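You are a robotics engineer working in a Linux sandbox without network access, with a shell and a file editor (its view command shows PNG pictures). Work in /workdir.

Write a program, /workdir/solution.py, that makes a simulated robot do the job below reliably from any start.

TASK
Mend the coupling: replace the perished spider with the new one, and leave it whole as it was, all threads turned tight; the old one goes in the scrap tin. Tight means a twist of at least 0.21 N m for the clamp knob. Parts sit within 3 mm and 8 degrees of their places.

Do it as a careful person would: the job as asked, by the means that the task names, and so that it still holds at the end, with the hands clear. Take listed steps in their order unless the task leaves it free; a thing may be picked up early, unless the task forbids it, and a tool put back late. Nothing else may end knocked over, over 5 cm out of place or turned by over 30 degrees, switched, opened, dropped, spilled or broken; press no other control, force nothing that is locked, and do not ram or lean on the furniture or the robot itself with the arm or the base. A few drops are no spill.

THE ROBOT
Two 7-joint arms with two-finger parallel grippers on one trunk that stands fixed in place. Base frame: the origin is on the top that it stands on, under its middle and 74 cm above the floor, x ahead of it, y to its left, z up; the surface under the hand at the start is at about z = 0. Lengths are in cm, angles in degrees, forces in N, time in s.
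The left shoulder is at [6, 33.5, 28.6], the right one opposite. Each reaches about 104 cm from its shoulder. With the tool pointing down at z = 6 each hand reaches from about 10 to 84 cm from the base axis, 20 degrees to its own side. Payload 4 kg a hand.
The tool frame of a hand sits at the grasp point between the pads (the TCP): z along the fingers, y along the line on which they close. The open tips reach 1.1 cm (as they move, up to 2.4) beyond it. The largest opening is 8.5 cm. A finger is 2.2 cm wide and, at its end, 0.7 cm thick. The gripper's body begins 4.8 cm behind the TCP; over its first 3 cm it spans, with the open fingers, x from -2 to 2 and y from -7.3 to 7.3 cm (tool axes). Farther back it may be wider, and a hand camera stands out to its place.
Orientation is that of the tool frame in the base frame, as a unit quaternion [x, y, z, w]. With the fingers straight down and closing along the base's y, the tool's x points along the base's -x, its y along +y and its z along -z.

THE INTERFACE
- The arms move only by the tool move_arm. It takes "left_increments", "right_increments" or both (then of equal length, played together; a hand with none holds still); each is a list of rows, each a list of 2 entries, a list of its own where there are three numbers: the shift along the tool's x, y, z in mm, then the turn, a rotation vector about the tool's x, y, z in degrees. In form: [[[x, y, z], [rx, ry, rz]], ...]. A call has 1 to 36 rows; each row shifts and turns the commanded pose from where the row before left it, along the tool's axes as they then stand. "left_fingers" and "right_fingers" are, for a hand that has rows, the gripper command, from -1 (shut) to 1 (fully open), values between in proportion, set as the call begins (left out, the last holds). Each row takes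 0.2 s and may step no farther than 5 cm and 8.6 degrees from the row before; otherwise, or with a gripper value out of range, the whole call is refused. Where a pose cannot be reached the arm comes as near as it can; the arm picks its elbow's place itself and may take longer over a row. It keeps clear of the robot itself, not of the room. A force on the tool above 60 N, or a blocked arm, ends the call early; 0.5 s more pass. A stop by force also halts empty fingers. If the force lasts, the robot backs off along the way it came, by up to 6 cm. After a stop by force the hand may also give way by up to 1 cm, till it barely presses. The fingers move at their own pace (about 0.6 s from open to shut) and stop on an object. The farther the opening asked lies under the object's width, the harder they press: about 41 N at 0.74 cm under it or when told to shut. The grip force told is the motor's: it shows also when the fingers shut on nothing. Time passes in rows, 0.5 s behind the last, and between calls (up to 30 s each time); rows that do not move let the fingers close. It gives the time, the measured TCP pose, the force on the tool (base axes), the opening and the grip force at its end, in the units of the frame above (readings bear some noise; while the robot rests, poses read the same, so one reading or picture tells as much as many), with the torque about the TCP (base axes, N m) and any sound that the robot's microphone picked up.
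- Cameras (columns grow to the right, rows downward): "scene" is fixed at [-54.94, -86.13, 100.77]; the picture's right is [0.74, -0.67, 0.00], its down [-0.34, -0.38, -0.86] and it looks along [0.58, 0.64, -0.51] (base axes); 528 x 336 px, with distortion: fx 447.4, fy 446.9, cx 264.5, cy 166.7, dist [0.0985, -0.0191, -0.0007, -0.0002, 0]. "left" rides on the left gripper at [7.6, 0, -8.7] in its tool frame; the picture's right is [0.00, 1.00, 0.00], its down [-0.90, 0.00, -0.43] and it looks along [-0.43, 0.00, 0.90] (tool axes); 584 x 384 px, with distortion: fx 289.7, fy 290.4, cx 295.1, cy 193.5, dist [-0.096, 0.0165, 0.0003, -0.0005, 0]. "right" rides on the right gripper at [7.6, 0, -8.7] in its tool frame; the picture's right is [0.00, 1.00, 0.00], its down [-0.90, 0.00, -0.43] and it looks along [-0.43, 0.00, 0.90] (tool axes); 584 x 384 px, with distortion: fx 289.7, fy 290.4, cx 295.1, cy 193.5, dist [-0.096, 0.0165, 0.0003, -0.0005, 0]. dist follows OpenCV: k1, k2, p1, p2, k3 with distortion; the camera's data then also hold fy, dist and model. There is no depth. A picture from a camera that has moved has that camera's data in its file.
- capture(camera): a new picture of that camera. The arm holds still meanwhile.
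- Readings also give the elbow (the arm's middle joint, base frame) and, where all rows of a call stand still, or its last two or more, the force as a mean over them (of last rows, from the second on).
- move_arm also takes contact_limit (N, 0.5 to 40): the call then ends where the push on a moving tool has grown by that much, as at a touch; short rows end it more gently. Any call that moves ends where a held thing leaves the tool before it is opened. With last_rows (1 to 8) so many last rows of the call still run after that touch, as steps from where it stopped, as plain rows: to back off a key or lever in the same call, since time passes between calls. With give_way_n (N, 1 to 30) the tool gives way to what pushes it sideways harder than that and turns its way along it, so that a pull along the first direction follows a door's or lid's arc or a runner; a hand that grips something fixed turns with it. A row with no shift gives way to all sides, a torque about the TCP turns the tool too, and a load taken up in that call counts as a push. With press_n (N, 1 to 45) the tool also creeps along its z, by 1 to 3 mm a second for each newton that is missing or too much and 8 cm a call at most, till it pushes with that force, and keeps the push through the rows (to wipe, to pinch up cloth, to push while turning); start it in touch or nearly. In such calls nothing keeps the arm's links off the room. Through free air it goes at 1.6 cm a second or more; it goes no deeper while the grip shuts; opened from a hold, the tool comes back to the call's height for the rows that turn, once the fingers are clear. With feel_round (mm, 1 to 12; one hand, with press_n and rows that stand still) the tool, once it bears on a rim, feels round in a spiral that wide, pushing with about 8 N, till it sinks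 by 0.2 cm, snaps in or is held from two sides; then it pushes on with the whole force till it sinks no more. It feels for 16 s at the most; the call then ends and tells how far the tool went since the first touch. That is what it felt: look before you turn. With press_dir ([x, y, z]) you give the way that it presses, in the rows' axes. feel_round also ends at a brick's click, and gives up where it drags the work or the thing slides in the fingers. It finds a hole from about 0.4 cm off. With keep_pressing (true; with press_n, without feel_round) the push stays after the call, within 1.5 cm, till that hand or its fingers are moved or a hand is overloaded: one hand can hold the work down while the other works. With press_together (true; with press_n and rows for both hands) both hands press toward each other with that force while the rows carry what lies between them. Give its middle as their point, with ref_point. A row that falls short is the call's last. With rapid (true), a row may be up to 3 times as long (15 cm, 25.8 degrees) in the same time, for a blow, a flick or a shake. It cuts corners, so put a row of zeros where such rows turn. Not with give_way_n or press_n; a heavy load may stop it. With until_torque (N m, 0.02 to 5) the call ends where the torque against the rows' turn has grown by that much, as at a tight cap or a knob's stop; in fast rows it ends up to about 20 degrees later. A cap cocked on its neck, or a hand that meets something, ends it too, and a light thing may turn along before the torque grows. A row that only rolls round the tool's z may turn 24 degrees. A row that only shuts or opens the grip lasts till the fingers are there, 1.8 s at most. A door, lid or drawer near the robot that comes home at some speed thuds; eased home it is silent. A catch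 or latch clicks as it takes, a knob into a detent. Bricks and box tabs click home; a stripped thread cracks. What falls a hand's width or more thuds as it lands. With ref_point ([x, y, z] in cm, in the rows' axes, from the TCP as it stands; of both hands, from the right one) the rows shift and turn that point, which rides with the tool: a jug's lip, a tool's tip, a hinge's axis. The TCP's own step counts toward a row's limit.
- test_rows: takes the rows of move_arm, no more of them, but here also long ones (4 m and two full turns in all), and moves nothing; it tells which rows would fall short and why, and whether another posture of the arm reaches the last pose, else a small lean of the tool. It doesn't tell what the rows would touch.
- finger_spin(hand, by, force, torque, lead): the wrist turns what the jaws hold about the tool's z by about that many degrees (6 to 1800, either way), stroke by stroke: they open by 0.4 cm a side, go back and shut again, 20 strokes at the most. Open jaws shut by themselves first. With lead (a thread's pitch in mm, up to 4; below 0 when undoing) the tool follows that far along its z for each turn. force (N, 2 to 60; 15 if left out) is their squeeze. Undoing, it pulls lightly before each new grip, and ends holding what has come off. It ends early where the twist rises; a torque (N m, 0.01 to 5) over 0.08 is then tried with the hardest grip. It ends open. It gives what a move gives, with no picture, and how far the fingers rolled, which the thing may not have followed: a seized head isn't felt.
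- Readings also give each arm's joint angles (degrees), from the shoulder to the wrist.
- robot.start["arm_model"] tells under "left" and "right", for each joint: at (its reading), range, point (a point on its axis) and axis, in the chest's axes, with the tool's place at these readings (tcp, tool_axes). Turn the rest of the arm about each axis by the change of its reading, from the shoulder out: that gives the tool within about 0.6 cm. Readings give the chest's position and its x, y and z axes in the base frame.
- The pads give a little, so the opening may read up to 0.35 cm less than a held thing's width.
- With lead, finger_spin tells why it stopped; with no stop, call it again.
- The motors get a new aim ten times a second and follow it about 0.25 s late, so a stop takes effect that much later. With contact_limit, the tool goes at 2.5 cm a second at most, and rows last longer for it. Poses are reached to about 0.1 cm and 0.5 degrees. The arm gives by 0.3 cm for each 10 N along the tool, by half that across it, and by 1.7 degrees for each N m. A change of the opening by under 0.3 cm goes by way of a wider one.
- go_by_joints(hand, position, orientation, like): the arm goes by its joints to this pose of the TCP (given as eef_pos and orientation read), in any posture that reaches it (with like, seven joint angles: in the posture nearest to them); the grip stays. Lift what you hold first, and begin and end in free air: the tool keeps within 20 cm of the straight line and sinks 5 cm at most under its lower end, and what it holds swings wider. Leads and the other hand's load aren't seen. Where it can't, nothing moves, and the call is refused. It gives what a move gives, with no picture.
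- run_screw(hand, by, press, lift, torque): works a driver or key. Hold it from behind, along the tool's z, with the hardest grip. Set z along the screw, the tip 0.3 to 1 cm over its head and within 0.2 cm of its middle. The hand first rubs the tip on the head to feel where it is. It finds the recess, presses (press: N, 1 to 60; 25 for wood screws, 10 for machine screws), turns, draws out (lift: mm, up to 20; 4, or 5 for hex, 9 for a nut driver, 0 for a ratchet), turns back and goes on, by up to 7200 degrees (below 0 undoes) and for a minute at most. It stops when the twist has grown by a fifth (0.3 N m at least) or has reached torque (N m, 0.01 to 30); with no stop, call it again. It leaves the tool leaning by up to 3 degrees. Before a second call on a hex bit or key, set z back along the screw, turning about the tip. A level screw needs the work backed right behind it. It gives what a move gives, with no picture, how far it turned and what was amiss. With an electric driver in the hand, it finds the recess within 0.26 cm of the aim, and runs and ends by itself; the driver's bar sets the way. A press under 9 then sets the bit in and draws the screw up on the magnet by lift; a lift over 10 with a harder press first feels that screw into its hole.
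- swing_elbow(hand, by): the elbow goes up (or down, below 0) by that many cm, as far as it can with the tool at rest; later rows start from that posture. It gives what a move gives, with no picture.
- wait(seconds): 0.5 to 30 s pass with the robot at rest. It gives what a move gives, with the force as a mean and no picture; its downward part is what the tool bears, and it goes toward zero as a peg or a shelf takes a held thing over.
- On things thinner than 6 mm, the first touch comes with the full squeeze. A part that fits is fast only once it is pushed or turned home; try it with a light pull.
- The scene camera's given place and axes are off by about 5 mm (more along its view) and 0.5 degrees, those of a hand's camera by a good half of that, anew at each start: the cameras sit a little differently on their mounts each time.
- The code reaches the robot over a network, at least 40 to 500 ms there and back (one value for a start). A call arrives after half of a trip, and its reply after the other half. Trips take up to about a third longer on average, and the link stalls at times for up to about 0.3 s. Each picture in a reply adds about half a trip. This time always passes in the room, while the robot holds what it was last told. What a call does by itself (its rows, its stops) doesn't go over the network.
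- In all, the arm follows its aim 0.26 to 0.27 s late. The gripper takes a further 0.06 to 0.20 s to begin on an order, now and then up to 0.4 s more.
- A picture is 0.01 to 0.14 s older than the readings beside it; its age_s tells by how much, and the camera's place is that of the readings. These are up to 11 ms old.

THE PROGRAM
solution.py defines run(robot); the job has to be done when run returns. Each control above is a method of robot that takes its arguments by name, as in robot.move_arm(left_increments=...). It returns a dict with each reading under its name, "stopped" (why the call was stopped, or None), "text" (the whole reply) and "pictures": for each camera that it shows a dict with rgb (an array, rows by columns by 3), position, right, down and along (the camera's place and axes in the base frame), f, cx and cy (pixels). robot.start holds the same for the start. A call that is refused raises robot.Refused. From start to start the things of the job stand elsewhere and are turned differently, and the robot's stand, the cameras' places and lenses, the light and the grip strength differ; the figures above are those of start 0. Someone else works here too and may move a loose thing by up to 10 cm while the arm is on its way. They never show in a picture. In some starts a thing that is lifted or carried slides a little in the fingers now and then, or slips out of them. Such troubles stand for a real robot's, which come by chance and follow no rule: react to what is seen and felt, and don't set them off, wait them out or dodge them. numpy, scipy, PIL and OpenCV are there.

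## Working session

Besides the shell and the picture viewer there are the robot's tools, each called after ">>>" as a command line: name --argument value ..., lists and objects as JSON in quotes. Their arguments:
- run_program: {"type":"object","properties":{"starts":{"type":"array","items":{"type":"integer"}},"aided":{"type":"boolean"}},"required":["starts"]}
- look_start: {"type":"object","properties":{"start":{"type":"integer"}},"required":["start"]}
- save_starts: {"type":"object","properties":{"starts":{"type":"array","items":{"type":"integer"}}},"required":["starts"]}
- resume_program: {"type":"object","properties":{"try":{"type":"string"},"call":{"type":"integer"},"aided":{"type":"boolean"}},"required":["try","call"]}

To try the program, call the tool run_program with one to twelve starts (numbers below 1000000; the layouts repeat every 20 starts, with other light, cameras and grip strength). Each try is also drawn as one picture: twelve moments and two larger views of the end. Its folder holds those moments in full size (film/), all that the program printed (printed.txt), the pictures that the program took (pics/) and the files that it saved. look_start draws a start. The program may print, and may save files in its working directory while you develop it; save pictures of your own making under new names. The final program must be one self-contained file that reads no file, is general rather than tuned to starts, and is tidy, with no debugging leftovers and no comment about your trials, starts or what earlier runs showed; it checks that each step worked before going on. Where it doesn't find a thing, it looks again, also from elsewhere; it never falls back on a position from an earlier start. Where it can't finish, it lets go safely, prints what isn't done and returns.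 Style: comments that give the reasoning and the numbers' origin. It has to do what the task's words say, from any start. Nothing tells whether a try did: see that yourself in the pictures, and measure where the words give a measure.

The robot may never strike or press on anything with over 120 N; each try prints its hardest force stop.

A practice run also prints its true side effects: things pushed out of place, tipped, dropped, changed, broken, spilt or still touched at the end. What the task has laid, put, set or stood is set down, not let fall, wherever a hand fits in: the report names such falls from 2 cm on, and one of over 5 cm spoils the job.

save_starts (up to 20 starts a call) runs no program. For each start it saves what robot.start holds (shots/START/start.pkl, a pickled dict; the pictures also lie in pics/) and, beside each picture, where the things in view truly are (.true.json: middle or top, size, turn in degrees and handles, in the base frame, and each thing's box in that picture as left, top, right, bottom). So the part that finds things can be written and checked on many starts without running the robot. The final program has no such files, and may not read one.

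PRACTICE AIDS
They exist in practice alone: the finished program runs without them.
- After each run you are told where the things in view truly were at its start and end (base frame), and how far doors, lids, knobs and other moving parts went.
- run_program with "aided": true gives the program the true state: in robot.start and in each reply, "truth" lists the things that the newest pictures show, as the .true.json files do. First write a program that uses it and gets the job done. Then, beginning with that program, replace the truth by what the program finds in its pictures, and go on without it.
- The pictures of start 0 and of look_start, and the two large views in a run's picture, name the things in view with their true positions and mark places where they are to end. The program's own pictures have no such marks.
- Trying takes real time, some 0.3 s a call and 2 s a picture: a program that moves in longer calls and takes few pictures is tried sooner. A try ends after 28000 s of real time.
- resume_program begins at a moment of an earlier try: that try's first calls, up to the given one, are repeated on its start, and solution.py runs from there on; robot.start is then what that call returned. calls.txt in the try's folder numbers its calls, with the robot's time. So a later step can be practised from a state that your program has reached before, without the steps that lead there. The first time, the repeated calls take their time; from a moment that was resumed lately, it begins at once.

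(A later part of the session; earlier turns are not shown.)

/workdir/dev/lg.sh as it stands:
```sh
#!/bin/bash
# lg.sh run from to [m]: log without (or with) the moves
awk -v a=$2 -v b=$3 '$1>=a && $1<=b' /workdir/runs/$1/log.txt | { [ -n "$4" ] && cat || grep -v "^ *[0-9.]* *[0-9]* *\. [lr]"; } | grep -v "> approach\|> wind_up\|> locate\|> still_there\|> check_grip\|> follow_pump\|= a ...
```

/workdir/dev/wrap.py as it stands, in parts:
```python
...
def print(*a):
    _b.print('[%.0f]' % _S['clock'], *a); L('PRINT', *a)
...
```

>>> run_program --starts '[102,104,108,114,101,107,113,116,119,105]'

```text
start 102: the program ran to its end; ended at 749 s after 369 calls; force stops 0; side effects: none; picture: runs/022_start102/film.png
truly, at the start (base frame, cm): new spider middle [24.7, 0.6, 2.1], turned 122.0 degrees; pulley hub middle [34.5, 24.0, 11.3], turned -90.0 degrees; clamp knob middle [34.5, 24.0, 14.6], turned -90.0 degrees; perished spider middle [34.5, 24.0, 9.9], turned -90.0 degrees; cpl scrap top [41.9, 2.9, 1.8], turned 47.0 degrees; coupling leaflet middle [62.5, 24.8, 13.3], turned -88.0 degrees; oil pump middle [34.5, 24.0, 7.8], turned -90.0 degrees; scrap tin middle [41.9, 2.9, 2.8], turned 47.0 degrees; lid middle [67.5, -13.0, 17.3], turned -90.0 degrees; coupling board middle [34.5, 24.0, 1.3], turned -90.0 degrees
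truly, at the end (base frame, cm): new spider middle [34.5, 24.0, 9.9], turned 150.0 degrees; pulley hub middle [34.5, 24.0, 11.3], turned -90.0 degrees; clamp knob middle [34.4, 24.0, 14.6], turned -57.0 degrees; perished spider middle [42.1, 2.8, 2.5], turned -75.0 degrees; cpl scrap top [41.9, 2.9, 1.8], turned 47.0 degrees; oil pump middle [34.4, 24.0, 7.8], turned -90.0 degrees; coupling board middle [34.5, 24.0, 1.3], turned -90.0 degrees; coupling leaflet middle [62.5, 24.8, 13.3], turned -88.0 degrees; lid middle [67.5, -13.0, 17.3], turned -90.0 degrees; scrap tin middle [41.9, 2.9, 2.8], turned 47.0 degrees; ear defenders middle [61.5, -29.0, 4.1], turned -110.0 degrees
[390] Trying again: the pulley hub is not where it was expected.
[514] Trying again: the knob's thread does not catch.
[733] The knob is tightened to 0.41 N m.
[748] The coupling is mended.
[748] calls 369 views 61 cpu 117

start 104: the program ran to its end; ended at 612 s after 335 calls; force stops 0; side effects: none; picture: runs/022_start104/film.png
truly, at the start (base frame, cm): new spider middle [39.1, 23.0, 2.1], turned 100.0 degrees; pulley hub middle [29.5, 29.0, 11.3], turned -90.0 degrees; clamp knob middle [29.5, 29.0, 14.6], turned -90.0 degrees; perished spider middle [29.5, 29.0, 9.9], turned -90.0 degrees; cpl scrap top [38.0, 9.0, 1.8], turned -90.0 degrees; lid middle [62.5, -8.0, 17.3], turned -90.0 degrees; scrap tin middle [38.0, 9.0, 2.8], turned -90.0 degrees; spray can middle [62.5, -8.0, 8.9], turned -90.0 degrees; coupling leaflet middle [56.4, 39.2, 13.3], turned -90.0 degrees; oil pump middle [29.5, 29.0, 7.8], turned -90.0 degrees; ear defenders middle [56.5, -24.0, 4.1], turned -110.0 degrees; coupling board middle [29.5, 29.0, 1.3], turned -90.0 degrees
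truly, at the end (base frame, cm): new spider middle [29.4, 29.0, 9.9], turned 89.0 degrees; pulley hub middle [29.4, 29.0, 11.3], turned -91.0 degrees; clamp knob middle [29.5, 29.0, 14.6], turned -49.0 degrees; perished spider middle [38.1, 9.1, 2.5], turned -90.0 degrees; cpl scrap top [38.0, 9.0, 1.8], turned -90.0 degrees; oil pump middle [29.5, 29.0, 7.8], turned -90.0 degrees; coupling board middle [29.5, 29.0, 1.3], turned -90.0 degrees; lid middle [62.5, -8.0, 17.3], turned -90.0 degrees; ear defenders middle [56.5, -24.0, 4.1], turned -110.0 degrees; coupling leaflet middle [56.4, 39.2, 13.3], turned -90.0 degrees; scrap tin middle [38.0, 9.0, 2.8], turned -90.0 degrees; spray can middle [62.5, -8.0, 8.9], turned -90.0 degrees
[597] The knob is tightened to 0.45 N m.
[612] The coupling is mended.
[612] calls 335 views 55 cpu 67

start 108: the program ran to its end; ended at 560 s after 311 calls; force stops 0; side effects: none; picture: runs/022_start108/film.png
truly, at the start (base frame, cm): new spider middle [28.5, -38.2, 2.1], turned 76.0 degrees; pulley hub middle [34.5, -26.0, 11.3], turned -90.0 degrees; clamp knob middle [34.5, -26.0, 14.6], turned -90.0 degrees; perished spider middle [34.5, -26.0, 9.9], turned -90.0 degrees; cpl scrap top [38.5, -51.1, 1.8], turned 19.0 degrees; oil pump middle [34.5, -26.0, 7.8], turned -90.0 degrees; lid middle [67.5, -63.0, 17.3], turned -90.0 degrees; scrap tin middle [38.5, -51.1, 2.8], turned 19.0 degrees; coupling board middle [34.5, -26.0, 1.3], turned -90.0 degrees; coupling leaflet middle [61.9, -29.5, 13.3], turned -91.0 degrees
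truly, at the end (base frame, cm): new spider middle [34.5, -26.0, 9.9], turned 148.0 degrees; pulley hub middle [34.5, -26.0, 11.3], turned -93.0 degrees; clamp knob middle [34.5, -26.0, 14.6], turned -51.0 degrees; perished spider middle [38.7, -51.1, 2.5], turned -165.0 degrees; cpl scrap top [38.5, -51.1, 1.8], turned 19.0 degrees; oil pump middle [34.5, -26.0, 7.8], turned -90.0 degrees; coupling board middle [34.5, -26.0, 1.3], turned -90.0 degrees; flask cup middle [66.5, 32.0, 23.2], turned -90.0 degrees; coupling leaflet middle [61.9, -29.5, 13.3], turned -91.0 degrees; vacuum flask middle [66.5, 32.0, 12.7], turned -90.0 degrees; scrap tin middle [38.5, -51.1, 2.8], turned 19.0 degrees; enamel mug middle [62.5, 21.0, 4.0], turned -140.0 degrees
[545] The knob is tightened to 0.53 N m.
[560] The coupling is mended.
[560] calls 311 views 47 cpu 53

start 114: the program ran to its end; ended at 610 s after 303 calls; force stops 0; side effects: none; picture: runs/022_start114/film.png
truly, at the start (base frame, cm): new spider middle [21.1, -33.2, 2.1], turned 103.0 degrees; pulley hub middle [29.5, -21.0, 11.3], turned -90.0 degrees; clamp knob middle [29.5, -21.0, 14.6], turned -90.0 degrees; perished spider middle [29.5, -21.0, 9.9], turned -90.0 degrees; cpl scrap top [35.3, -43.9, 1.8], turned 50.0 degrees; coupling leaflet middle [56.8, -19.9, 13.3], turned -90.0 degrees; lid middle [62.5, -58.0, 17.3], turned -90.0 degrees; scrap tin middle [35.3, -43.9, 2.8], turned 50.0 degrees; oil pump middle [29.5, -21.0, 7.8], turned -90.0 degrees; flask cup middle [61.5, 37.0, 23.2], turned -90.0 degrees
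truly, at the end (base frame, cm): new spider middle [29.5, -21.0, 9.9], turned 149.0 degrees; pulley hub middle [29.5, -21.0, 11.3], turned -91.0 degrees; clamp knob middle [29.5, -21.0, 14.6], turned -49.0 degrees; perished spider middle [35.2, -43.8, 2.5], turned -135.0 degrees; cpl scrap top [35.3, -43.9, 1.8], turned 50.0 degrees; flask cup middle [61.5, 37.0, 23.2], turned -90.0 degrees; oil pump middle [29.5, -21.0, 7.8], turned -90.0 degrees; coupling board middle [29.5, -21.0, 1.3], turned -90.0 degrees; vacuum flask middle [61.5, 37.0, 12.7], turned -90.0 degrees; coupling leaflet middle [56.8, -19.9, 13.3], turned -90.0 degrees; scrap tin middle [35.3, -43.9, 2.8], turned 50.0 degrees; enamel mug middle [57.5, 26.0, 4.0], turned -140.0 degrees
[593] The knob is tightened to 0.45 N m.
[609] The coupling is mended.
[609] calls 303 views 47 cpu 50

start 101: the program ran to its end; ended at 627 s after 301 calls; force stops 0; side effects: none; picture: runs/022_start101/film.png
truly, at the start (base frame, cm): new spider middle [17.8, 17.2, 2.1], turned -136.0 degrees; pulley hub middle [29.5, 29.0, 11.3], turned -90.0 degrees; clamp knob middle [29.5, 29.0, 14.6], turned -90.0 degrees; perished spider middle [29.5, 29.0, 9.9], turned -90.0 degrees; cpl scrap top [38.0, 9.0, 1.8], turned -90.0 degrees; lid middle [62.5, -8.0, 17.3], turned -90.0 degrees; scrap tin middle [38.0, 9.0, 2.8], turned -90.0 degrees; spray can middle [62.5, -8.0, 8.9], turned -90.0 degrees; coupling leaflet middle [57.1, 27.4, 13.3], turned -92.0 degrees; oil pump middle [29.5, 29.0, 7.8], turned -90.0 degrees; ear defenders middle [56.5, -24.0, 4.1], turned -110.0 degrees; coupling board middle [29.5, 29.0, 1.3], turned -90.0 degrees
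truly, at the end (base frame, cm): new spider middle [29.5, 29.0, 9.9], turned -90.0 degrees; pulley hub middle [29.5, 29.0, 11.3], turned -91.0 degrees; clamp knob middle [29.5, 29.0, 14.6], turned -50.0 degrees; perished spider middle [38.0, 9.0, 2.5], turned -91.0 degrees; cpl scrap top [38.0, 9.0, 1.8], turned -90.0 degrees; oil pump middle [29.5, 29.0, 7.8], turned -90.0 degrees; coupling board middle [29.5, 29.0, 1.3], turned -90.0 degrees; lid middle [62.5, -8.0, 17.3], turned -90.0 degrees; ear defenders middle [56.5, -24.0, 4.1], turned -110.0 degrees; coupling leaflet middle [57.1, 27.4, 13.3], turned -92.0 degrees; scrap tin middle [38.0, 9.0, 2.8], turned -90.0 degrees; spray can middle [62.5, -8.0, 8.9], turned -90.0 degrees
[610] The knob is tightened to 0.44 N m.
[626] The coupling is mended.
[626] calls 301 views 48 cpu 52

start 107: the program ran to its end; ended at 687 s after 312 calls; force stops 0; side effects: none; picture: runs/022_start107/film.png
truly, at the start (base frame, cm): new spider middle [20.4, 15.3, 2.1], turned -8.0 degrees; pulley hub middle [29.5, 29.0, 11.3], turned -90.0 degrees; clamp knob middle [29.5, 29.0, 14.6], turned -90.0 degrees; perished spider middle [29.5, 29.0, 9.9], turned -90.0 degrees; cpl scrap top [38.0, 9.0, 1.8], turned -90.0 degrees; scrap tin middle [38.0, 9.0, 2.8], turned -90.0 degrees; lid middle [62.5, -8.0, 17.3], turned -90.0 degrees; oil pump middle [29.5, 29.0, 7.8], turned -90.0 degrees; spray can middle [62.5, -8.0, 8.9], turned -90.0 degrees; coupling leaflet middle [57.6, 29.5, 13.3], turned -92.0 degrees; coupling board middle [29.5, 29.0, 1.3], turned -90.0 degrees; ear defenders middle [56.5, -24.0, 4.1], turned -110.0 degrees
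truly, at the end (base frame, cm): new spider middle [29.4, 29.0, 9.9], turned 29.0 degrees; pulley hub middle [29.5, 29.0, 11.3], turned -91.0 degrees; clamp knob middle [29.5, 29.0, 14.6], turned -148.0 degrees; perished spider middle [37.9, 8.9, 2.5], turned -90.0 degrees; cpl scrap top [38.0, 9.0, 1.8], turned -90.0 degrees; oil pump middle [29.5, 29.0, 7.8], turned -90.0 degrees; coupling board middle [29.5, 29.0, 1.3], turned -90.0 degrees; lid middle [62.5, -8.0, 17.3], turned -90.0 degrees; ear defenders middle [56.5, -24.0, 4.1], turned -110.0 degrees; coupling leaflet middle [57.6, 29.5, 13.3], turned -92.0 degrees; scrap tin middle [38.0, 9.0, 2.8], turned -90.0 degrees; spray can middle [62.5, -8.0, 8.9], turned -90.0 degrees
[410] Trying again: the pulley hub is not where it was expected.
[668] The knob is tightened to 0.38 N m.
[686] The coupling is mended.
[686] calls 312 views 51 cpu 70

start 113: the program ran to its end; ended at 629 s after 308 calls; force stops 0; side effects: none; picture: runs/022_start113/film.png
truly, at the start (base frame, cm): new spider middle [18.9, 25.0, 2.1], turned 99.0 degrees; pulley hub middle [29.5, 29.0, 11.3], turned -90.0 degrees; clamp knob middle [29.5, 29.0, 14.6], turned -90.0 degrees; perished spider middle [29.5, 29.0, 9.9], turned -90.0 degrees; cpl scrap top [38.0, 9.0, 1.8], turned -90.0 degrees; lid middle [62.5, -8.0, 17.3], turned -90.0 degrees; scrap tin middle [38.0, 9.0, 2.8], turned -90.0 degrees; coupling leaflet middle [57.2, 29.2, 13.3], turned -91.0 degrees; oil pump middle [29.5, 29.0, 7.8], turned -90.0 degrees
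truly, at the end (base frame, cm): new spider middle [29.5, 29.0, 9.9], turned 89.0 degrees; pulley hub middle [29.5, 29.0, 11.3], turned -91.0 degrees; clamp knob middle [29.5, 29.0, 14.6], turned -53.0 degrees; perished spider middle [37.8, 8.9, 2.5], turned -90.0 degrees; cpl scrap top [38.0, 9.0, 1.8], turned -90.0 degrees; oil pump middle [29.5, 29.0, 7.8], turned -90.0 degrees; coupling board middle [29.5, 29.0, 1.3], turned -90.0 degrees; lid middle [62.5, -8.0, 17.3], turned -90.0 degrees; coupling leaflet middle [57.2, 29.2, 13.3], turned -91.0 degrees; ear defenders middle [56.5, -24.0, 4.1], turned -110.0 degrees; scrap tin middle [38.0, 9.0, 2.8], turned -90.0 degrees; spray can middle [62.5, -8.0, 8.9], turned -90.0 degrees
[612] The knob is tightened to 0.46 N m.
[628] The coupling is mended.
[628] calls 308 views 49 cpu 53

start 116: the program ran to its end; ended at 547 s after 299 calls; force stops 0; side effects: none; picture: runs/022_start116/film.png
truly, at the start (base frame, cm): new spider middle [22.5, 3.2, 2.1], turned -31.0 degrees; pulley hub middle [29.5, 29.0, 11.3], turned -90.0 degrees; clamp knob middle [29.5, 29.0, 14.6], turned -90.0 degrees; perished spider middle [29.5, 29.0, 9.9], turned -90.0 degrees; cpl scrap top [38.0, 9.0, 1.8], turned -90.0 degrees; lid middle [62.5, -8.0, 17.3], turned -90.0 degrees; scrap tin middle [38.0, 9.0, 2.8], turned -90.0 degrees; coupling leaflet middle [57.9, 34.2, 13.3], turned -88.0 degrees; oil pump middle [29.5, 29.0, 7.8], turned -90.0 degrees; spray can middle [62.5, -8.0, 8.9], turned -90.0 degrees
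truly, at the end (base frame, cm): new spider middle [29.5, 28.9, 9.9], turned 29.0 degrees; pulley hub middle [29.5, 29.0, 11.3], turned -91.0 degrees; clamp knob middle [29.5, 29.0, 14.6], turned -50.0 degrees; perished spider middle [37.9, 8.9, 2.5], turned -90.0 degrees; cpl scrap top [38.0, 9.0, 1.8], turned -90.0 degrees; oil pump middle [29.5, 29.0, 7.8], turned -90.0 degrees; coupling board middle [29.5, 29.0, 1.3], turned -90.0 degrees; lid middle [62.5, -8.0, 17.3], turned -90.0 degrees; ear defenders middle [56.5, -24.0, 4.1], turned -110.0 degrees; coupling leaflet middle [57.9, 34.2, 13.3], turned -88.0 degrees; scrap tin middle [38.0, 9.0, 2.8], turned -90.0 degrees; spray can middle [62.5, -8.0, 8.9], turned -90.0 degrees
[533] The knob is tightened to 0.41 N m.
[547] The coupling is mended.
[547] calls 299 views 48 cpu 54

start 119: the program ran to its end; ended at 598 s after 307 calls; force stops 0; side effects: none; picture: runs/022_start119/film.png
truly, at the start (base frame, cm): new spider middle [24.6, 1.5, 2.1], turned 62.0 degrees; pulley hub middle [29.5, 29.0, 11.3], turned -90.0 degrees; clamp knob middle [29.5, 29.0, 14.6], turned -90.0 degrees; perished spider middle [29.5, 29.0, 9.9], turned -90.0 degrees; cpl scrap top [38.0, 9.0, 1.8], turned -90.0 degrees; lid middle [62.5, -8.0, 17.3], turned -90.0 degrees; scrap tin middle [38.0, 9.0, 2.8], turned -90.0 degrees; spray can middle [62.5, -8.0, 8.9], turned -90.0 degrees; coupling leaflet middle [56.7, 31.9, 13.3], turned -90.0 degrees; oil pump middle [29.5, 29.0, 7.8], turned -90.0 degrees; ear defenders middle [56.5, -24.0, 4.1], turned -110.0 degrees; coupling board middle [29.5, 29.0, 1.3], turned -90.0 degrees
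truly, at the end (base frame, cm): new spider middle [29.5, 29.0, 9.9], turned 90.0 degrees; pulley hub middle [29.5, 29.0, 11.3], turned -90.0 degrees; clamp knob middle [29.5, 29.0, 14.6], turned -49.0 degrees; perished spider middle [38.1, 9.0, 2.5], turned -90.0 degrees; cpl scrap top [38.0, 9.0, 1.8], turned -90.0 degrees; oil pump middle [29.5, 29.0, 7.8], turned -90.0 degrees; coupling board middle [29.5, 29.0, 1.3], turned -90.0 degrees; lid middle [62.5, -8.0, 17.3], turned -90.0 degrees; ear defenders middle [56.5, -24.0, 4.1], turned -110.0 degrees; coupling leaflet middle [56.7, 31.9, 13.3], turned -90.0 degrees; scrap tin middle [38.0, 9.0, 2.8], turned -90.0 degrees; spray can middle [62.5, -8.0, 8.9], turned -90.0 degrees
[582] The knob is tightened to 0.40 N m.
[598] The coupling is mended.
[598] calls 307 views 48 cpu 55

start 105: the program ran to its end; ended at 607 s after 312 calls; force stops 0; side effects: none; picture: runs/022_start105/film.png
truly, at the start (base frame, cm): new spider middle [26.9, 1.3, 2.1], turned -49.0 degrees; pulley hub middle [29.5, 29.0, 11.3], turned -90.0 degrees; clamp knob middle [29.5, 29.0, 14.6], turned -90.0 degrees; perished spider middle [29.5, 29.0, 9.9], turned -90.0 degrees; cpl scrap top [38.0, 9.0, 1.8], turned -90.0 degrees; lid middle [62.5, -8.0, 17.3], turned -90.0 degrees; coupling leaflet middle [56.7, 30.0, 13.3], turned -91.0 degrees; scrap tin middle [38.0, 9.0, 2.8], turned -90.0 degrees; spray can middle [62.5, -8.0, 8.9], turned -90.0 degrees; oil pump middle [29.5, 29.0, 7.8], turned -90.0 degrees; coupling board middle [29.5, 29.0, 1.3], turned -90.0 degrees
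truly, at the end (base frame, cm): new spider middle [29.5, 29.0, 9.9], turned -30.0 degrees; pulley hub middle [29.5, 29.0, 11.3], turned -91.0 degrees; clamp knob middle [29.5, 29.0, 14.6], turned -50.0 degrees; perished spider middle [38.0, 9.1, 2.5], turned -90.0 degrees; cpl scrap top [38.0, 9.0, 1.8], turned -90.0 degrees; oil pump middle [29.5, 29.0, 7.8], turned -90.0 degrees; coupling board middle [29.5, 29.0, 1.3], turned -90.0 degrees; lid middle [62.5, -8.0, 17.3], turned -90.0 degrees; coupling leaflet middle [56.7, 30.0, 13.3], turned -91.0 degrees; ear defenders middle [56.5, -24.0, 4.1], turned -110.0 degrees; scrap tin middle [38.0, 9.0, 2.8], turned -90.0 degrees; spray can middle [62.5, -8.0, 8.9], turned -90.0 degrees
[591] The knob is tightened to 0.43 N m.
[606] The coupling is mended.
[606] calls 312 views 49 cpu 51
```

```bash
cd /workdir; for r in runs/01[5-8]* runs/02[01]*; do echo -n "$r: "; grep -A12 "tightened to" $r/log.txt | grep "tightened\|< still_there" | sed 's/.*tightened to//; s/.*TRUE//; s/cpu.*//' | tr '\n' ' '; echo; done; ls runs/022_start107
```

```text
runs/015_start0: 
runs/016_start0: 
runs/017_start1:  0.37 N m. 
runs/017_start13:  0.34 N m. 
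runs/017_start14: 
runs/017_start15:  0.36 N m. 
runs/017_start18:  0.35 N m. 
runs/017_start4:  0.40 N m. 
runs/017_start7:  0.44 N m. 
runs/017_start8: 
runs/018_start12:  0.49 N m.  [29.5, 29.0, 14.6] yaw -49.0 tilt 0  
runs/018_start13: 
runs/018_start14:  0.40 N m.  [29.5, -21.0, 14.6] yaw -48.0 tilt 0  
runs/018_start17:  0.40 N m.  [29.5, 29.0, 14.6] yaw -48.0 tilt 0  
runs/018_start2:  0.36 N m.  [34.4, 24.0, 14.6] yaw -48.0 tilt 0  
runs/018_start8:  0.46 N m.  [34.4, -26.0, 14.6] yaw -140.0 tilt 0  
runs/020_start3: 
runs/020_start5:  0.46 N m.  [29.5, 28.9, 14.6] yaw -52.0 tilt 0  
runs/020_start6:  0.44 N m.  [29.5, 29.0, 14.6] yaw -89.0 tilt 0  
runs/020_start9:  0.42 N m.  [29.5, 29.0, 14.6] yaw -48.0 tilt 0  
runs/021_start10:  0.44 N m.  [29.5, 29.0, 14.6] yaw -88.0 tilt 0  
runs/021_start11:  0.43 N m.  [29.5, 28.9, 14.6] yaw -78.0 tilt 0  
runs/021_start16:  0.37 N m.  [29.5, 29.0, 14.6] yaw 62.0 tilt 0  
runs/021_start19: 
runs/021_start22:  0.38 N m.  [34.4, 24.1, 14.6] yaw -5.0 tilt 0  
runs/021_start28:  0.39 N m.  [34.5, -26.0, 14.6] yaw 21.0 tilt 0  
runs/021_start3:  0.50 N m.  [29.5, 29.0, 14.6] yaw 159.0 tilt 0  
runs/021_start34: 
calls.txt
film
film.png
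log.txt
pics
printed.txt
solution.py
v001.pkl
v002.pkl
v003.pkl
v004.pkl
v005.pkl
v006.pkl
v007.pkl
v008.pkl
v009.pkl
v010.pkl
v011.pkl
v012.pkl
v013.pkl
v014.pkl
v015.pkl
v016.pkl
v017.pkl
v018.pkl
v019.pkl
v020.pkl
v021.pkl
v022.pkl
v023.pkl
v024.pkl
v025.pkl
v026.pkl
v027.pkl
v028.pkl
v029.pkl
v030.pkl
v031.pkl
v032.pkl
v033.pkl
v034.pkl
v035.pkl
v036.pkl
v037.pkl
v038.pkl
v039.pkl
v040.pkl
v041.pkl
v042.pkl
v043.pkl
v044.pkl
v045.pkl
v046.pkl
v047.pkl
v048.pkl
v049.pkl
v050.pkl
v051.pkl
```

```bash
cd /workdir; W=190 dev/lg.sh 022_start102 470 530 m | grep -v "recognise\|view"
```

```text
 470.8 226 . l 1 {'fingers': 0.67} [34.39 23.96 13.48] yaw 167 lean [ 0.1 -0.5] f [0.6 0.6 0.1] tz -0.01 w 7.17 q7 8 el [15 26 69] 
 472.5 227 . l 5 [34.38 24.02 19.06] yaw 167 lean [ 0.1 -0.5] f [0.2 0.2 0.9] tz 0.0 w 7.17 q7 1 el [11 29 70] 
 472.5 227 > check_seated pulley hub 0.5
 472.5 228 < still_there True [34.51 23.92 11.4 ] yaw 88.7 tilt 0.0
 472.5 228 > screw_on
 472.5 228 > fetch clamp knob
 472.5 228 > pick clamp knob
 472.5 228 < locate [34.52 42.12 2.65] yaw 62.9 tilt 0.0
 472.5 228 > close_on clamp knob
 478.5 230 . l 13 [34.54 42.06 9.2 ] yaw -162 lean [0.2 0.1] f [0.6 0.1 0.5] tz 0.0 w 7.17 q7 28 el [23 31 67] 
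 478.5 230 < approach [34.52 42.12 4.77] lean [-0. -0.] (3.0, False)
 479.6 231 . l 1 {'fingers': 0.03} [34.54 42.07 9.18] yaw -162 lean [0.1 0. ] f [ 1.1 -0.2 -0.4] tz -0.03 w 4.36 q7 28 el [23 31 67] 
 479.6 232 < still_there True [34.51 42.13 2.58] yaw 62.3 tilt 0.0
 481.4 233 . l 1 [34.44 42.09 8.17] yaw -162 lean [0.1 0.1] f [-1. 0.9 -0.5] tz 0.03 w 4.36 q7 30 el [24 31 66] 
 486.5 234 . l 22 {'contact_limit': 4} [34.55 42.2 4.89] yaw -162 lean [0.1 0. ] f [ 0.2 -0.5 0. ] tz -0.01 w 4.36 q7 36 el [27 33 65] 
 487.4 235 . l 1 [34.51 42.09 4.88] yaw -162 lean [0.1 0. ] f [ 0.5 -0.2 0.5] tz -0.04 w 4.36 q7 36 el [27 33 65] 
 489.3 236 . l 1 {'fingers': -0.48} [34.52 42.1 4.87] yaw -162 lean [0.1 0. ] f [-0.9 -0.2 0.1] tz 0.01 w 2.96 q7 36 el [27 33 65] 
 494.4 237 . l 22 {'contact_limit': 12} [34.47 42.16 7.84] yaw -162 lean [0.1 0. ] f [ 0.5 0.5 -0.8] tz -0.02 w 2.96 q7 30 el [24 31 66] 
 494.4 238 < check_grip grip [0.01 0.01 2.19] axis [-0. 0. -1.] world [34.48 42.16 5.65] yaw 63.3 tilt 0.1
 494.4 238 > over_shaft 100.0
 499.9 240 . l 16 [34.41 23.88 18.5 ] yaw -106 lean [-0.2 -0.1] f [-1.2 0. 0.1] tz 0.0 w 2.96 q7 -79 el [11 27 70] 
 499.9 240 < approach [34.42 23.92 16.79] lean [-0.06 0.01]
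 501.0 241 . swing_elbow {'hand': 'left', 'by': 30} [10.71, 26.54, 70.1] None .5, 87.1, 134.9] right_elbow: [4.47, -34.36, 70.77] chest position: [0.02, 0.0, 28.58] chest axes: [[1.0, 0.0, 0
 501.0 241 > align
 501.0 242 < check_grip grip [0.01 0. 2.19] axis [-0. -0. -1.] world [34.42 23.89 16.33] yaw 119.4 tilt 0.2
 501.0 242 < follow_pump [34.44 23.96 1.4 ] yaw -0.1 tilt 0.0 TRUE None
 503.1 243 . l 1 [34.47 23.92 17.99] yaw -106 lean [-0. 0.3] f [-0.2 0. 0.1] tz -0.01 w 2.96 q7 -77 el [11 25 70] 
 503.1 244 < check_grip grip [0.01 0. 2.2 ] axis [-0. -0. -1.] world [34.47 23.92 15.79] yaw 119.7 tilt 0.3
 503.1 244 < follow_pump [34.47 23.94 1.4 ] yaw 0.0 tilt 0.0 TRUE None
 506.3 245 . l 14 {'contact_limit': 4} [34.49 23.92 17.63] yaw -106 lean [0. 0.2] f [-0.2 0. 0.8] tz 0.03 w 2.96 q7 -76 el [11 25 70] STOP7: force
 506.3 245 > press
 512.3 246 . l 25 {'press_n': 4, 'press_dir': [0.00038598957828138675, 0.0028019243480426033, 0.9999960001079974]} [34.51 24. 17.57] yaw 54 lean [ 0. -0.3] f [0.8 1.3 3.4] tz 0.02 w 2.96 q7 
 514.2 247 . l 6 {'contact_limit': 6} [34.5 24. 17.58] yaw 55 lean [ 0. -0.3] f [ 4. 2.2 -4.5] tz -0.01 w 2.96 q7 111 el [12 30 70] 
 514.2 247 PRINT Trying again: the knob's thread does not catch.
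 516.2 248 . l 13 {'contact_limit': 12} [34.46 24.01 17.57] yaw 55 lean [ 0.1 -0.1] f [-0.1 0.4 0.5] tz -0.05 w 2.96 q7 111 el [12 30 70] STOP6: force
 517.3 249 . l 1 {'fingers': 0.03} [34.4 23.92 17.54] yaw 55 lean [ 0.1 -0.1] f [ 0.1 0.3 -0.2] tz -0.02 w 4.38 q7 111 el [12 30 70] 
 517.3 249 > screw_on
 517.3 249 > fetch clamp knob
 517.3 249 > pick clamp knob
 523.3 251 . l 25 [34.53 24.04 38.05] yaw 159 lean [-0.5 -0. ] f [0. 0. 0.4] tz 0.03 w 4.38 q7 4 el [ 5 34 71] 
 523.3 251 < approach [34.47 23.94 38. ] lean [ 0. -0.]
 524.6 252 . l 1 {'fingers': 1.0} [34.53 24.04 38.05] yaw 159 lean [-0.5 -0. ] f [-0.2 -0.1 0.3] tz 0.02 w 8.52 q7 4 el [ 5 34 71] 
 528.1 255 . l 11 [34.43 24.04 37.93] yaw -151 lean [ 0. -0.] f [ 0.4 -1. -0.7] tz -0.01 w 8.52 q7 -47 el [ 5 34 71] 
 528.1 255 < approach [34.47 23.94 38. ] lean [ 0. -0.]
 528.1 256 > inspect clamp knob
```

```bash
cd /workdir; for s in 107 113; do echo == $s; awk '/> screw_on/{f=1} f' runs/022_start$s/log.txt | grep -v "fingers\|view\|recognise\|adjust\|> " | sed 's/  */ /g; s/lean \[[^]]*\]//; s/el \[[^]]*\]//; s/stopped in row \([0-9]*\) ([a-z]* hand)/STOP\1/; s/the force on the tool changed.*/force/; s/, .press_dir[^}]*//' | grep "torque\|press\|contact\|check_grip\|still\|locate\|PRINT" | cut -c1-170 | head -32; done
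```

```text
== 107
 486.6 218 < locate [31.42 47.12 2.67] yaw 128.3 tilt 0.0 cpu 0.0
 494.8 222 < still_there True [31.4 47.08 2.64] yaw 127.7 tilt 0.0 cpu 0.5
 502.4 224 . l 22 {'contact_limit': 4} [31.35 47.13 4.89] yaw -157  f [-0.5 0.4 1.2] tz 0.02 w 4.44 q7 -9  
 510.2 227 . l 22 {'contact_limit': 12} [31.4 47.07 7.86] yaw -157  f [-0.4 0. -0.6] tz 0.03 w 2.96 q7 -6  
 510.2 228 < check_grip grip [-0.06 0. 2.31] axis [-0. 0. -1.] world [31.34 47.04 5.55] yaw -171.2 tilt 0.1 cpu 0.9
 517.8 232 < check_grip grip [-0.08 0.01 2.33] axis [-0.01 0. -1. ] world [29.58 28.89 16.39] yaw -49.0 tilt 0.3 cpu 0.9
 520.4 234 < check_grip grip [-0.06 0. 2.31] axis [-0.01 -0. -1. ] world [29.51 29.08 15.79] yaw 10.2 tilt 0.3 cpu 0.9
 524.2 235 . l 14 {'contact_limit': 4} [29.52 29.16 17.72] yaw -95  f [ 0.3 -0.5 0.1] tz 0.0 w 2.96 q7 -96  STOP7: force
 530.4 236 . l 25 {'press_n': 4} [29.47 28.97 17.61] yaw 65  f [-0.2 -0.6 3.9] tz 0.05 w 2.96 q7 103  
 532.4 237 . l 6 {'contact_limit': 6} [29.47 28.97 17.61] yaw 65  f [-0.5 0. 0.2] tz -0.02 w 2.96 q7 102  STOP5: force
 543.4 241 . l 9 {'until_torque': 0.1} [29.51 29.06 17.54] yaw 69  f [0.1 0.6 0.1] tz 0.0 w 3.04 q7 46  
 554.6 246 . l 9 {'until_torque': 0.1} [29.54 29.08 17.5 ] yaw 69  f [-1.9 3.6 0.2] tz 0.03 w 3.08 q7 42  
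 565.4 250 . l 9 {'until_torque': 0.1} [29.49 28.99 17.4 ] yaw 69  f [-1.4 0.7 -0.1] tz -0.03 w 2.97 q7 41  
 575.6 254 . l 9 {'until_torque': 0.1} [29.51 29.05 17.32] yaw 69  f [-0.5 2.2 2.6] tz 0.04 w 2.99 q7 38  
 586.0 258 . l 9 {'until_torque': 0.1} [29.51 29.01 17.27] yaw 69  f [-0.8 1.7 2.3] tz 0.05 w 3.07 q7 39  
 596.3 262 . l 9 {'until_torque': 0.1} [29.49 29.03 17.11] yaw 69  f [ 0.3 1.8 -0.6] tz 0.02 w 3.02 q7 40  
 606.2 266 . l 9 {'until_torque': 0.1} [29.49 29.02 17.07] yaw 68  f [-1.5 2.3 2.2] tz 0.04 w 3.05 q7 40  
 616.8 270 . l 9 {'until_torque': 0.1} [29.51 29.04 16.96] yaw 69  f [-1.5 1.4 1.5] tz 0.04 w 3.11 q7 40  
 629.0 275 . l 9 {'until_torque': 0.1} [29.51 29. 16.9 ] yaw 70  f [-2.2 0.2 2.2] tz 0.03 w 3.0 q7 42  
 639.0 279 . l 9 {'until_torque': 0.1} [29.5 29.03 16.78] yaw 69  f [-0.2 -0.9 0.7] tz 0.01 w 3.03 q7 39  
 646.9 283 . l 9 {'until_torque': 0.1} [29.49 29.03 16.73] yaw -127  f [ 1.2 0.7 -0.3] tz -0.03 w 3.07 q7 -68  STOP3: the torque grew by the amount asked; the commanded p
 667.9 301 PRINT The knob is tightened to 0.38 N m.
 671.1 304 < still_there True [29.53 29.03 14.65] yaw 32.5 tilt 0.0 cpu 0.9
 671.1 304 < locate [37.93 8.94 2.81] yaw -0.0 tilt 0.0 cpu 0.0
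 678.0 308 < still_there True [37.96 8.94 2.81] yaw 0.0 tilt 0.0 cpu 1.3
 678.0 308 < locate [37.96 8.94 2.81] yaw 0.0 tilt 0.0 cpu 0.0
 678.0 308 < locate [37.94 8.83 2.6 ] yaw -0.4 tilt 0.0 cpu 0.0
 678.0 309 < still_there True [37.95 8.85 2.56] yaw 59.6 tilt 0.0 cpu 0.7
 678.0 309 < locate [37.95 8.85 2.56] yaw 59.6 tilt 0.0 cpu 0.0
 685.9 312 PRINT The coupling is mended.
== 113
 443.8 218 < locate [31.56 47.06 2.61] yaw 71.5 tilt 0.0 cpu 0.0
 451.6 222 < still_there True [31.53 47.05 2.58] yaw 131.3 tilt 0.0 cpu 0.7
 459.0 224 . l 22 {'contact_limit': 4} [31.4 47.08 4.79] yaw -154  f [ 0.3 0.7 -0.7] tz 0.01 w 4.44 q7 -16  
 467.2 227 . l 22 {'contact_limit': 12} [31.52 46.99 7.82] yaw -154  f [ 0.6 -0.3 -0.4] tz -0.03 w 3.0 q7 -13  
 467.2 228 < check_grip grip [-0.02 -0. 2.2 ] axis [ 0. -0. -1.] world [31.5 46.99 5.62] yaw -168.2 tilt 0.2 cpu 0.5
 473.5 232 < check_grip grip [0.01 0. 2.18] axis [ 0. 0. -1.] world [29.61 29.02 16.52] yaw -108.9 tilt 0.1 cpu 0.6
 475.7 234 < check_grip grip [-0.01 -0. 2.19] axis [ 0. 0. -1.] world [29.47 28.97 15.74] yaw -49.3 tilt 0.3 cpu 0.6
 478.6 235 . l 14 {'contact_limit': 4} [29.52 28.97 17.56] yaw -96  f [-0.4 -0.3 0.7] tz 0.0 w 3.0 q7 -97  STOP6: force
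 484.7 236 . l 25 {'press_n': 4} [29.51 29.05 17.49] yaw 64  f [0.4 2.5 3.2] tz 0.02 w 3.0 q7 101  
 486.6 237 . l 6 {'contact_limit': 6} [29.51 29.05 17.49] yaw 64  f [ 0.3 -0.3 0. ] tz -0.02 w 3.0 q7 101  STOP6: force
 498.3 241 . l 9 {'until_torque': 0.1} [29.48 29.01 17.47] yaw 69  f [-1.3 3.1 2.5] tz 0.0 w 2.97 q7 44  
 509.0 245 . l 9 {'until_torque': 0.1} [29.52 29. 17.36] yaw 69  f [-1.3 -1.1 1.3] tz 0.01 w 3.07 q7 41  
 519.0 249 . l 9 {'until_torque': 0.1} [29.51 29.04 17.31] yaw 69  f [-1.1 0.5 2.4] tz 0.02 w 3.05 q7 40  
 531.0 255 . l 9 {'until_torque': 0.1} [29.53 29.02 17.25] yaw 69  f [-1.7 2.6 3.5] tz 0.0 w 3.01 q7 39  
 542.6 260 . l 9 {'until_torque': 0.1} [29.55 29.03 17.08] yaw 69  f [ 0.8 4.4 -0.4] tz 0.01 w 3.07 q7 40  
 553.6 265 . l 9 {'until_torque': 0.1} [29.49 29. 17.01] yaw 69  f [-0.1 3.6 3.6] tz 0.01 w 3.03 q7 38  
 563.9 269 . l 9 {'until_torque': 0.1} [29.52 29.02 16.98] yaw 68  f [-2.2 2.3 2.9] tz 0.03 w 3.03 q7 39  
 574.3 273 . l 9 {'until_torque': 0.1} [29.54 29.04 16.79] yaw 69  f [-3.2 4.8 0.1] tz 0.01 w 3.09 q7 40  
 586.2 278 . l 9 {'until_torque': 0.1} [29.51 28.96 16.73] yaw 69  f [-3.2 0. 0. ] tz 0.01 w 3.06 q7 41  
 595.7 282 . l 9 {'until_torque': 0.1} [29.49 29.01 16.68] yaw 139  f [1.2 0.3 1. ] tz -0.1 w 2.95 q7 -4  STOP8: the torque grew by the amount asked; the commanded pose i
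 611.5 297 PRINT The knob is tightened to 0.46 N m.
 615.3 300 < still_there True [29.51 29. 14.6 ] yaw 5.9 tilt 0.0 cpu 0.9
 615.3 300 < locate [38.04 8.91 2.81] yaw -0.0 tilt 0.0 cpu 0.0
 621.2 304 < still_there True [38.16 8.88 2.8 ] yaw 0.0 tilt 0.0 cpu 1.2
 621.2 304 < locate [38.16 8.88 2.8 ] yaw 0.0 tilt 0.0 cpu 0.0
 621.2 304 < locate [37.8 8.85 2.55] yaw 59.6 tilt 0.0 cpu 0.0
 621.2 305 < still_there True [37.83 8.81 2.59] yaw 119.5 tilt 0.0 cpu 0.5
 621.2 305 < locate [37.83 8.81 2.59] yaw 119.5 tilt 0.0 cpu 0.0
 628.1 308 PRINT The coupling is mended.
```

View /workdir/runs/022_start102/film.png

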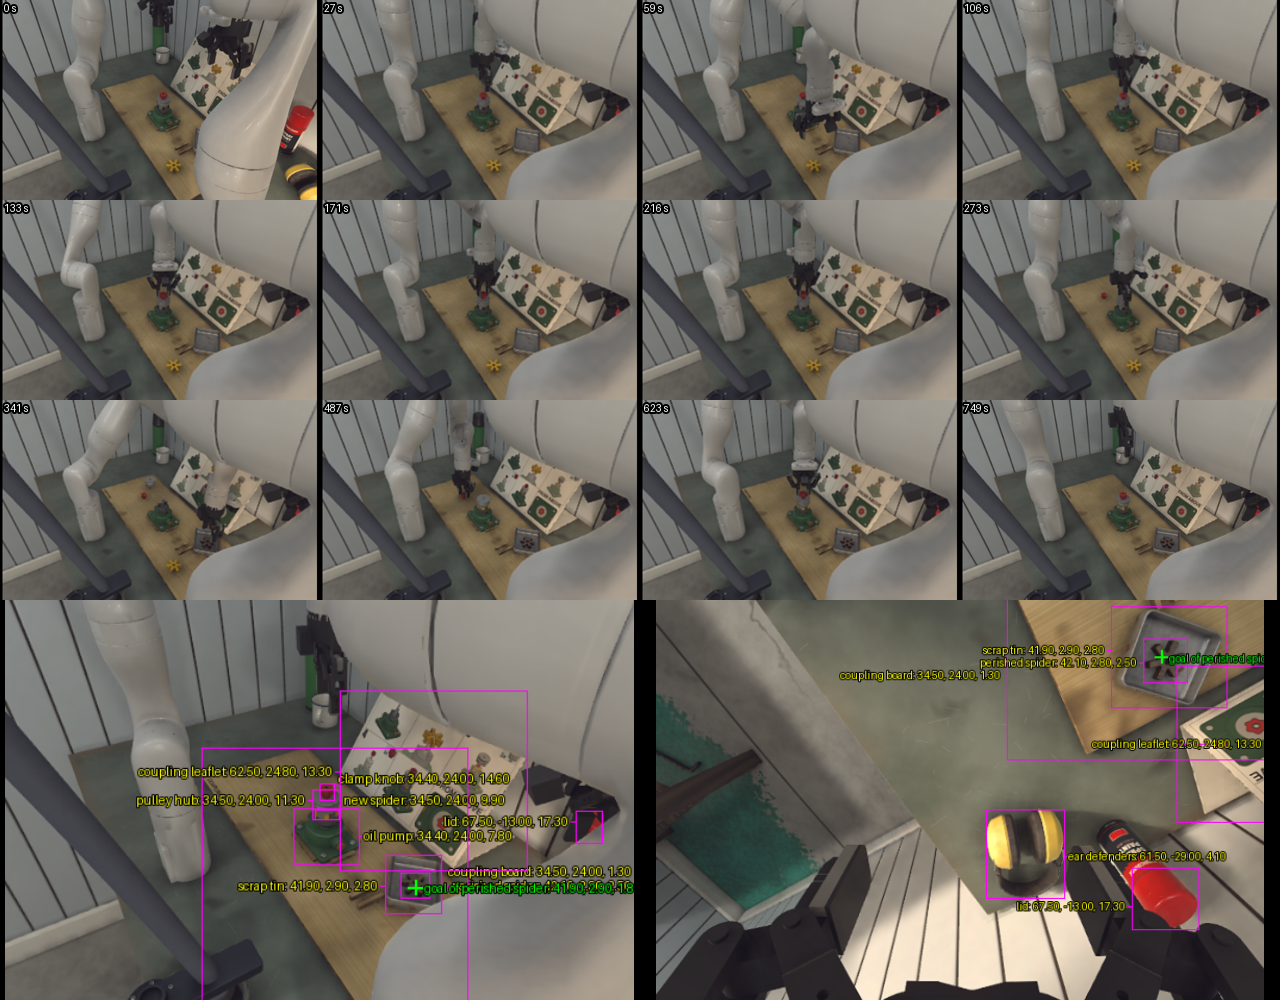

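```bash
cd /workdir; for r in runs/022_*; do echo -n "$r: "; awk '/> unscrew/{f=1} /> lift/{f=0} f' $r/log.txt | grep "contact_limit': 6" | sed 's/.*stopped in row \([0-9]*\).*/\1/; s/^ .*/free/' | tr '\n' ' '; echo -n " | "; awk '/> screw_on/{f=1} f' $r/log.txt | grep "contact_limit': 6" | sed 's/.*stopped in row \([0-9]*\).*/\1/; s/^ .*/free/' | tr '\n' ' '; echo; done; grep -h "recognise" runs/022_*/log.txt | awk '{n=$5" "$6; v=$7; s=$(NF-2); k=n" "v; a[k]=a[k]" "s} END{for(k in a) print k":"a[k]}' | python3 -c "
import sys,numpy as np
for l in sys.stdin:
    k,v=l.split(':'); v=np.sort(np.array(v.split(),float)); print(k,len(v),np.percentile(v,[0,10,25,40,50,60,75,100]).round(2))"
```

```text
runs/022_start101: 4 4 4 4 3 4 4 4 5 4 4 free  | 5 
runs/022_start102: 5 4 5 4 4 4 4 4 4 4 4 free 4 free  | free 4 free 5 
runs/022_start104: 4 5 4 3 5 4 5 5 4 4 3 free  | 5 
runs/022_start105: 4 5 4 4 4 3 4 4 4 4 4 free  | 6 
runs/022_start107: 4 4 5 4 4 4 3 4 4 4 3 free  | 5 
runs/022_start108: 3 4 4 4 4 3 4 5 4 5 4 free  | 5 
runs/022_start113: 5 4 4 4 4 3 4 4 4 5 4 free  | 6 
runs/022_start114: 4 3 5 4 4 3 4 4 4 5 5 free  | 6 
runs/022_start116: 4 4 4 4 4 4 4 4 4 4 4 free  | 5 
runs/022_start119: 4 4 4 4 5 4 4 4 4 4 5 free  | 5 
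scrap tin 1 30 [0.55 0.56 0.56 0.58 0.58 0.58 0.59 0.62]
perished spider 1 60 [0.47 0.57 0.58 0.6  0.62 0.67 0.77 0.82]
clamp knob 1 168 [0.46 0.51 0.59 0.66 0.68 0.69 0.72 0.81]
scrap tin 2 22 [0.13 0.16 0.17 0.18 0.2  0.66 0.69 0.71]
clamp knob 2 10 [0.33 0.33 0.41 0.42 0.52 0.65 0.73 0.75]
new spider 1 54 [0.62 0.64 0.68 0.69 0.71 0.71 0.72 0.81]
new spider 2 10 [0.67 0.74 0.75 0.76 0.76 0.77 0.78 0.81]
pulley hub 1 166 [0.   0.38 0.41 0.46 0.49 0.7  0.76 0.86]
pulley hub 2 6 [0.13 0.18 0.26 0.33 0.34 0.35 0.7  0.86]
```

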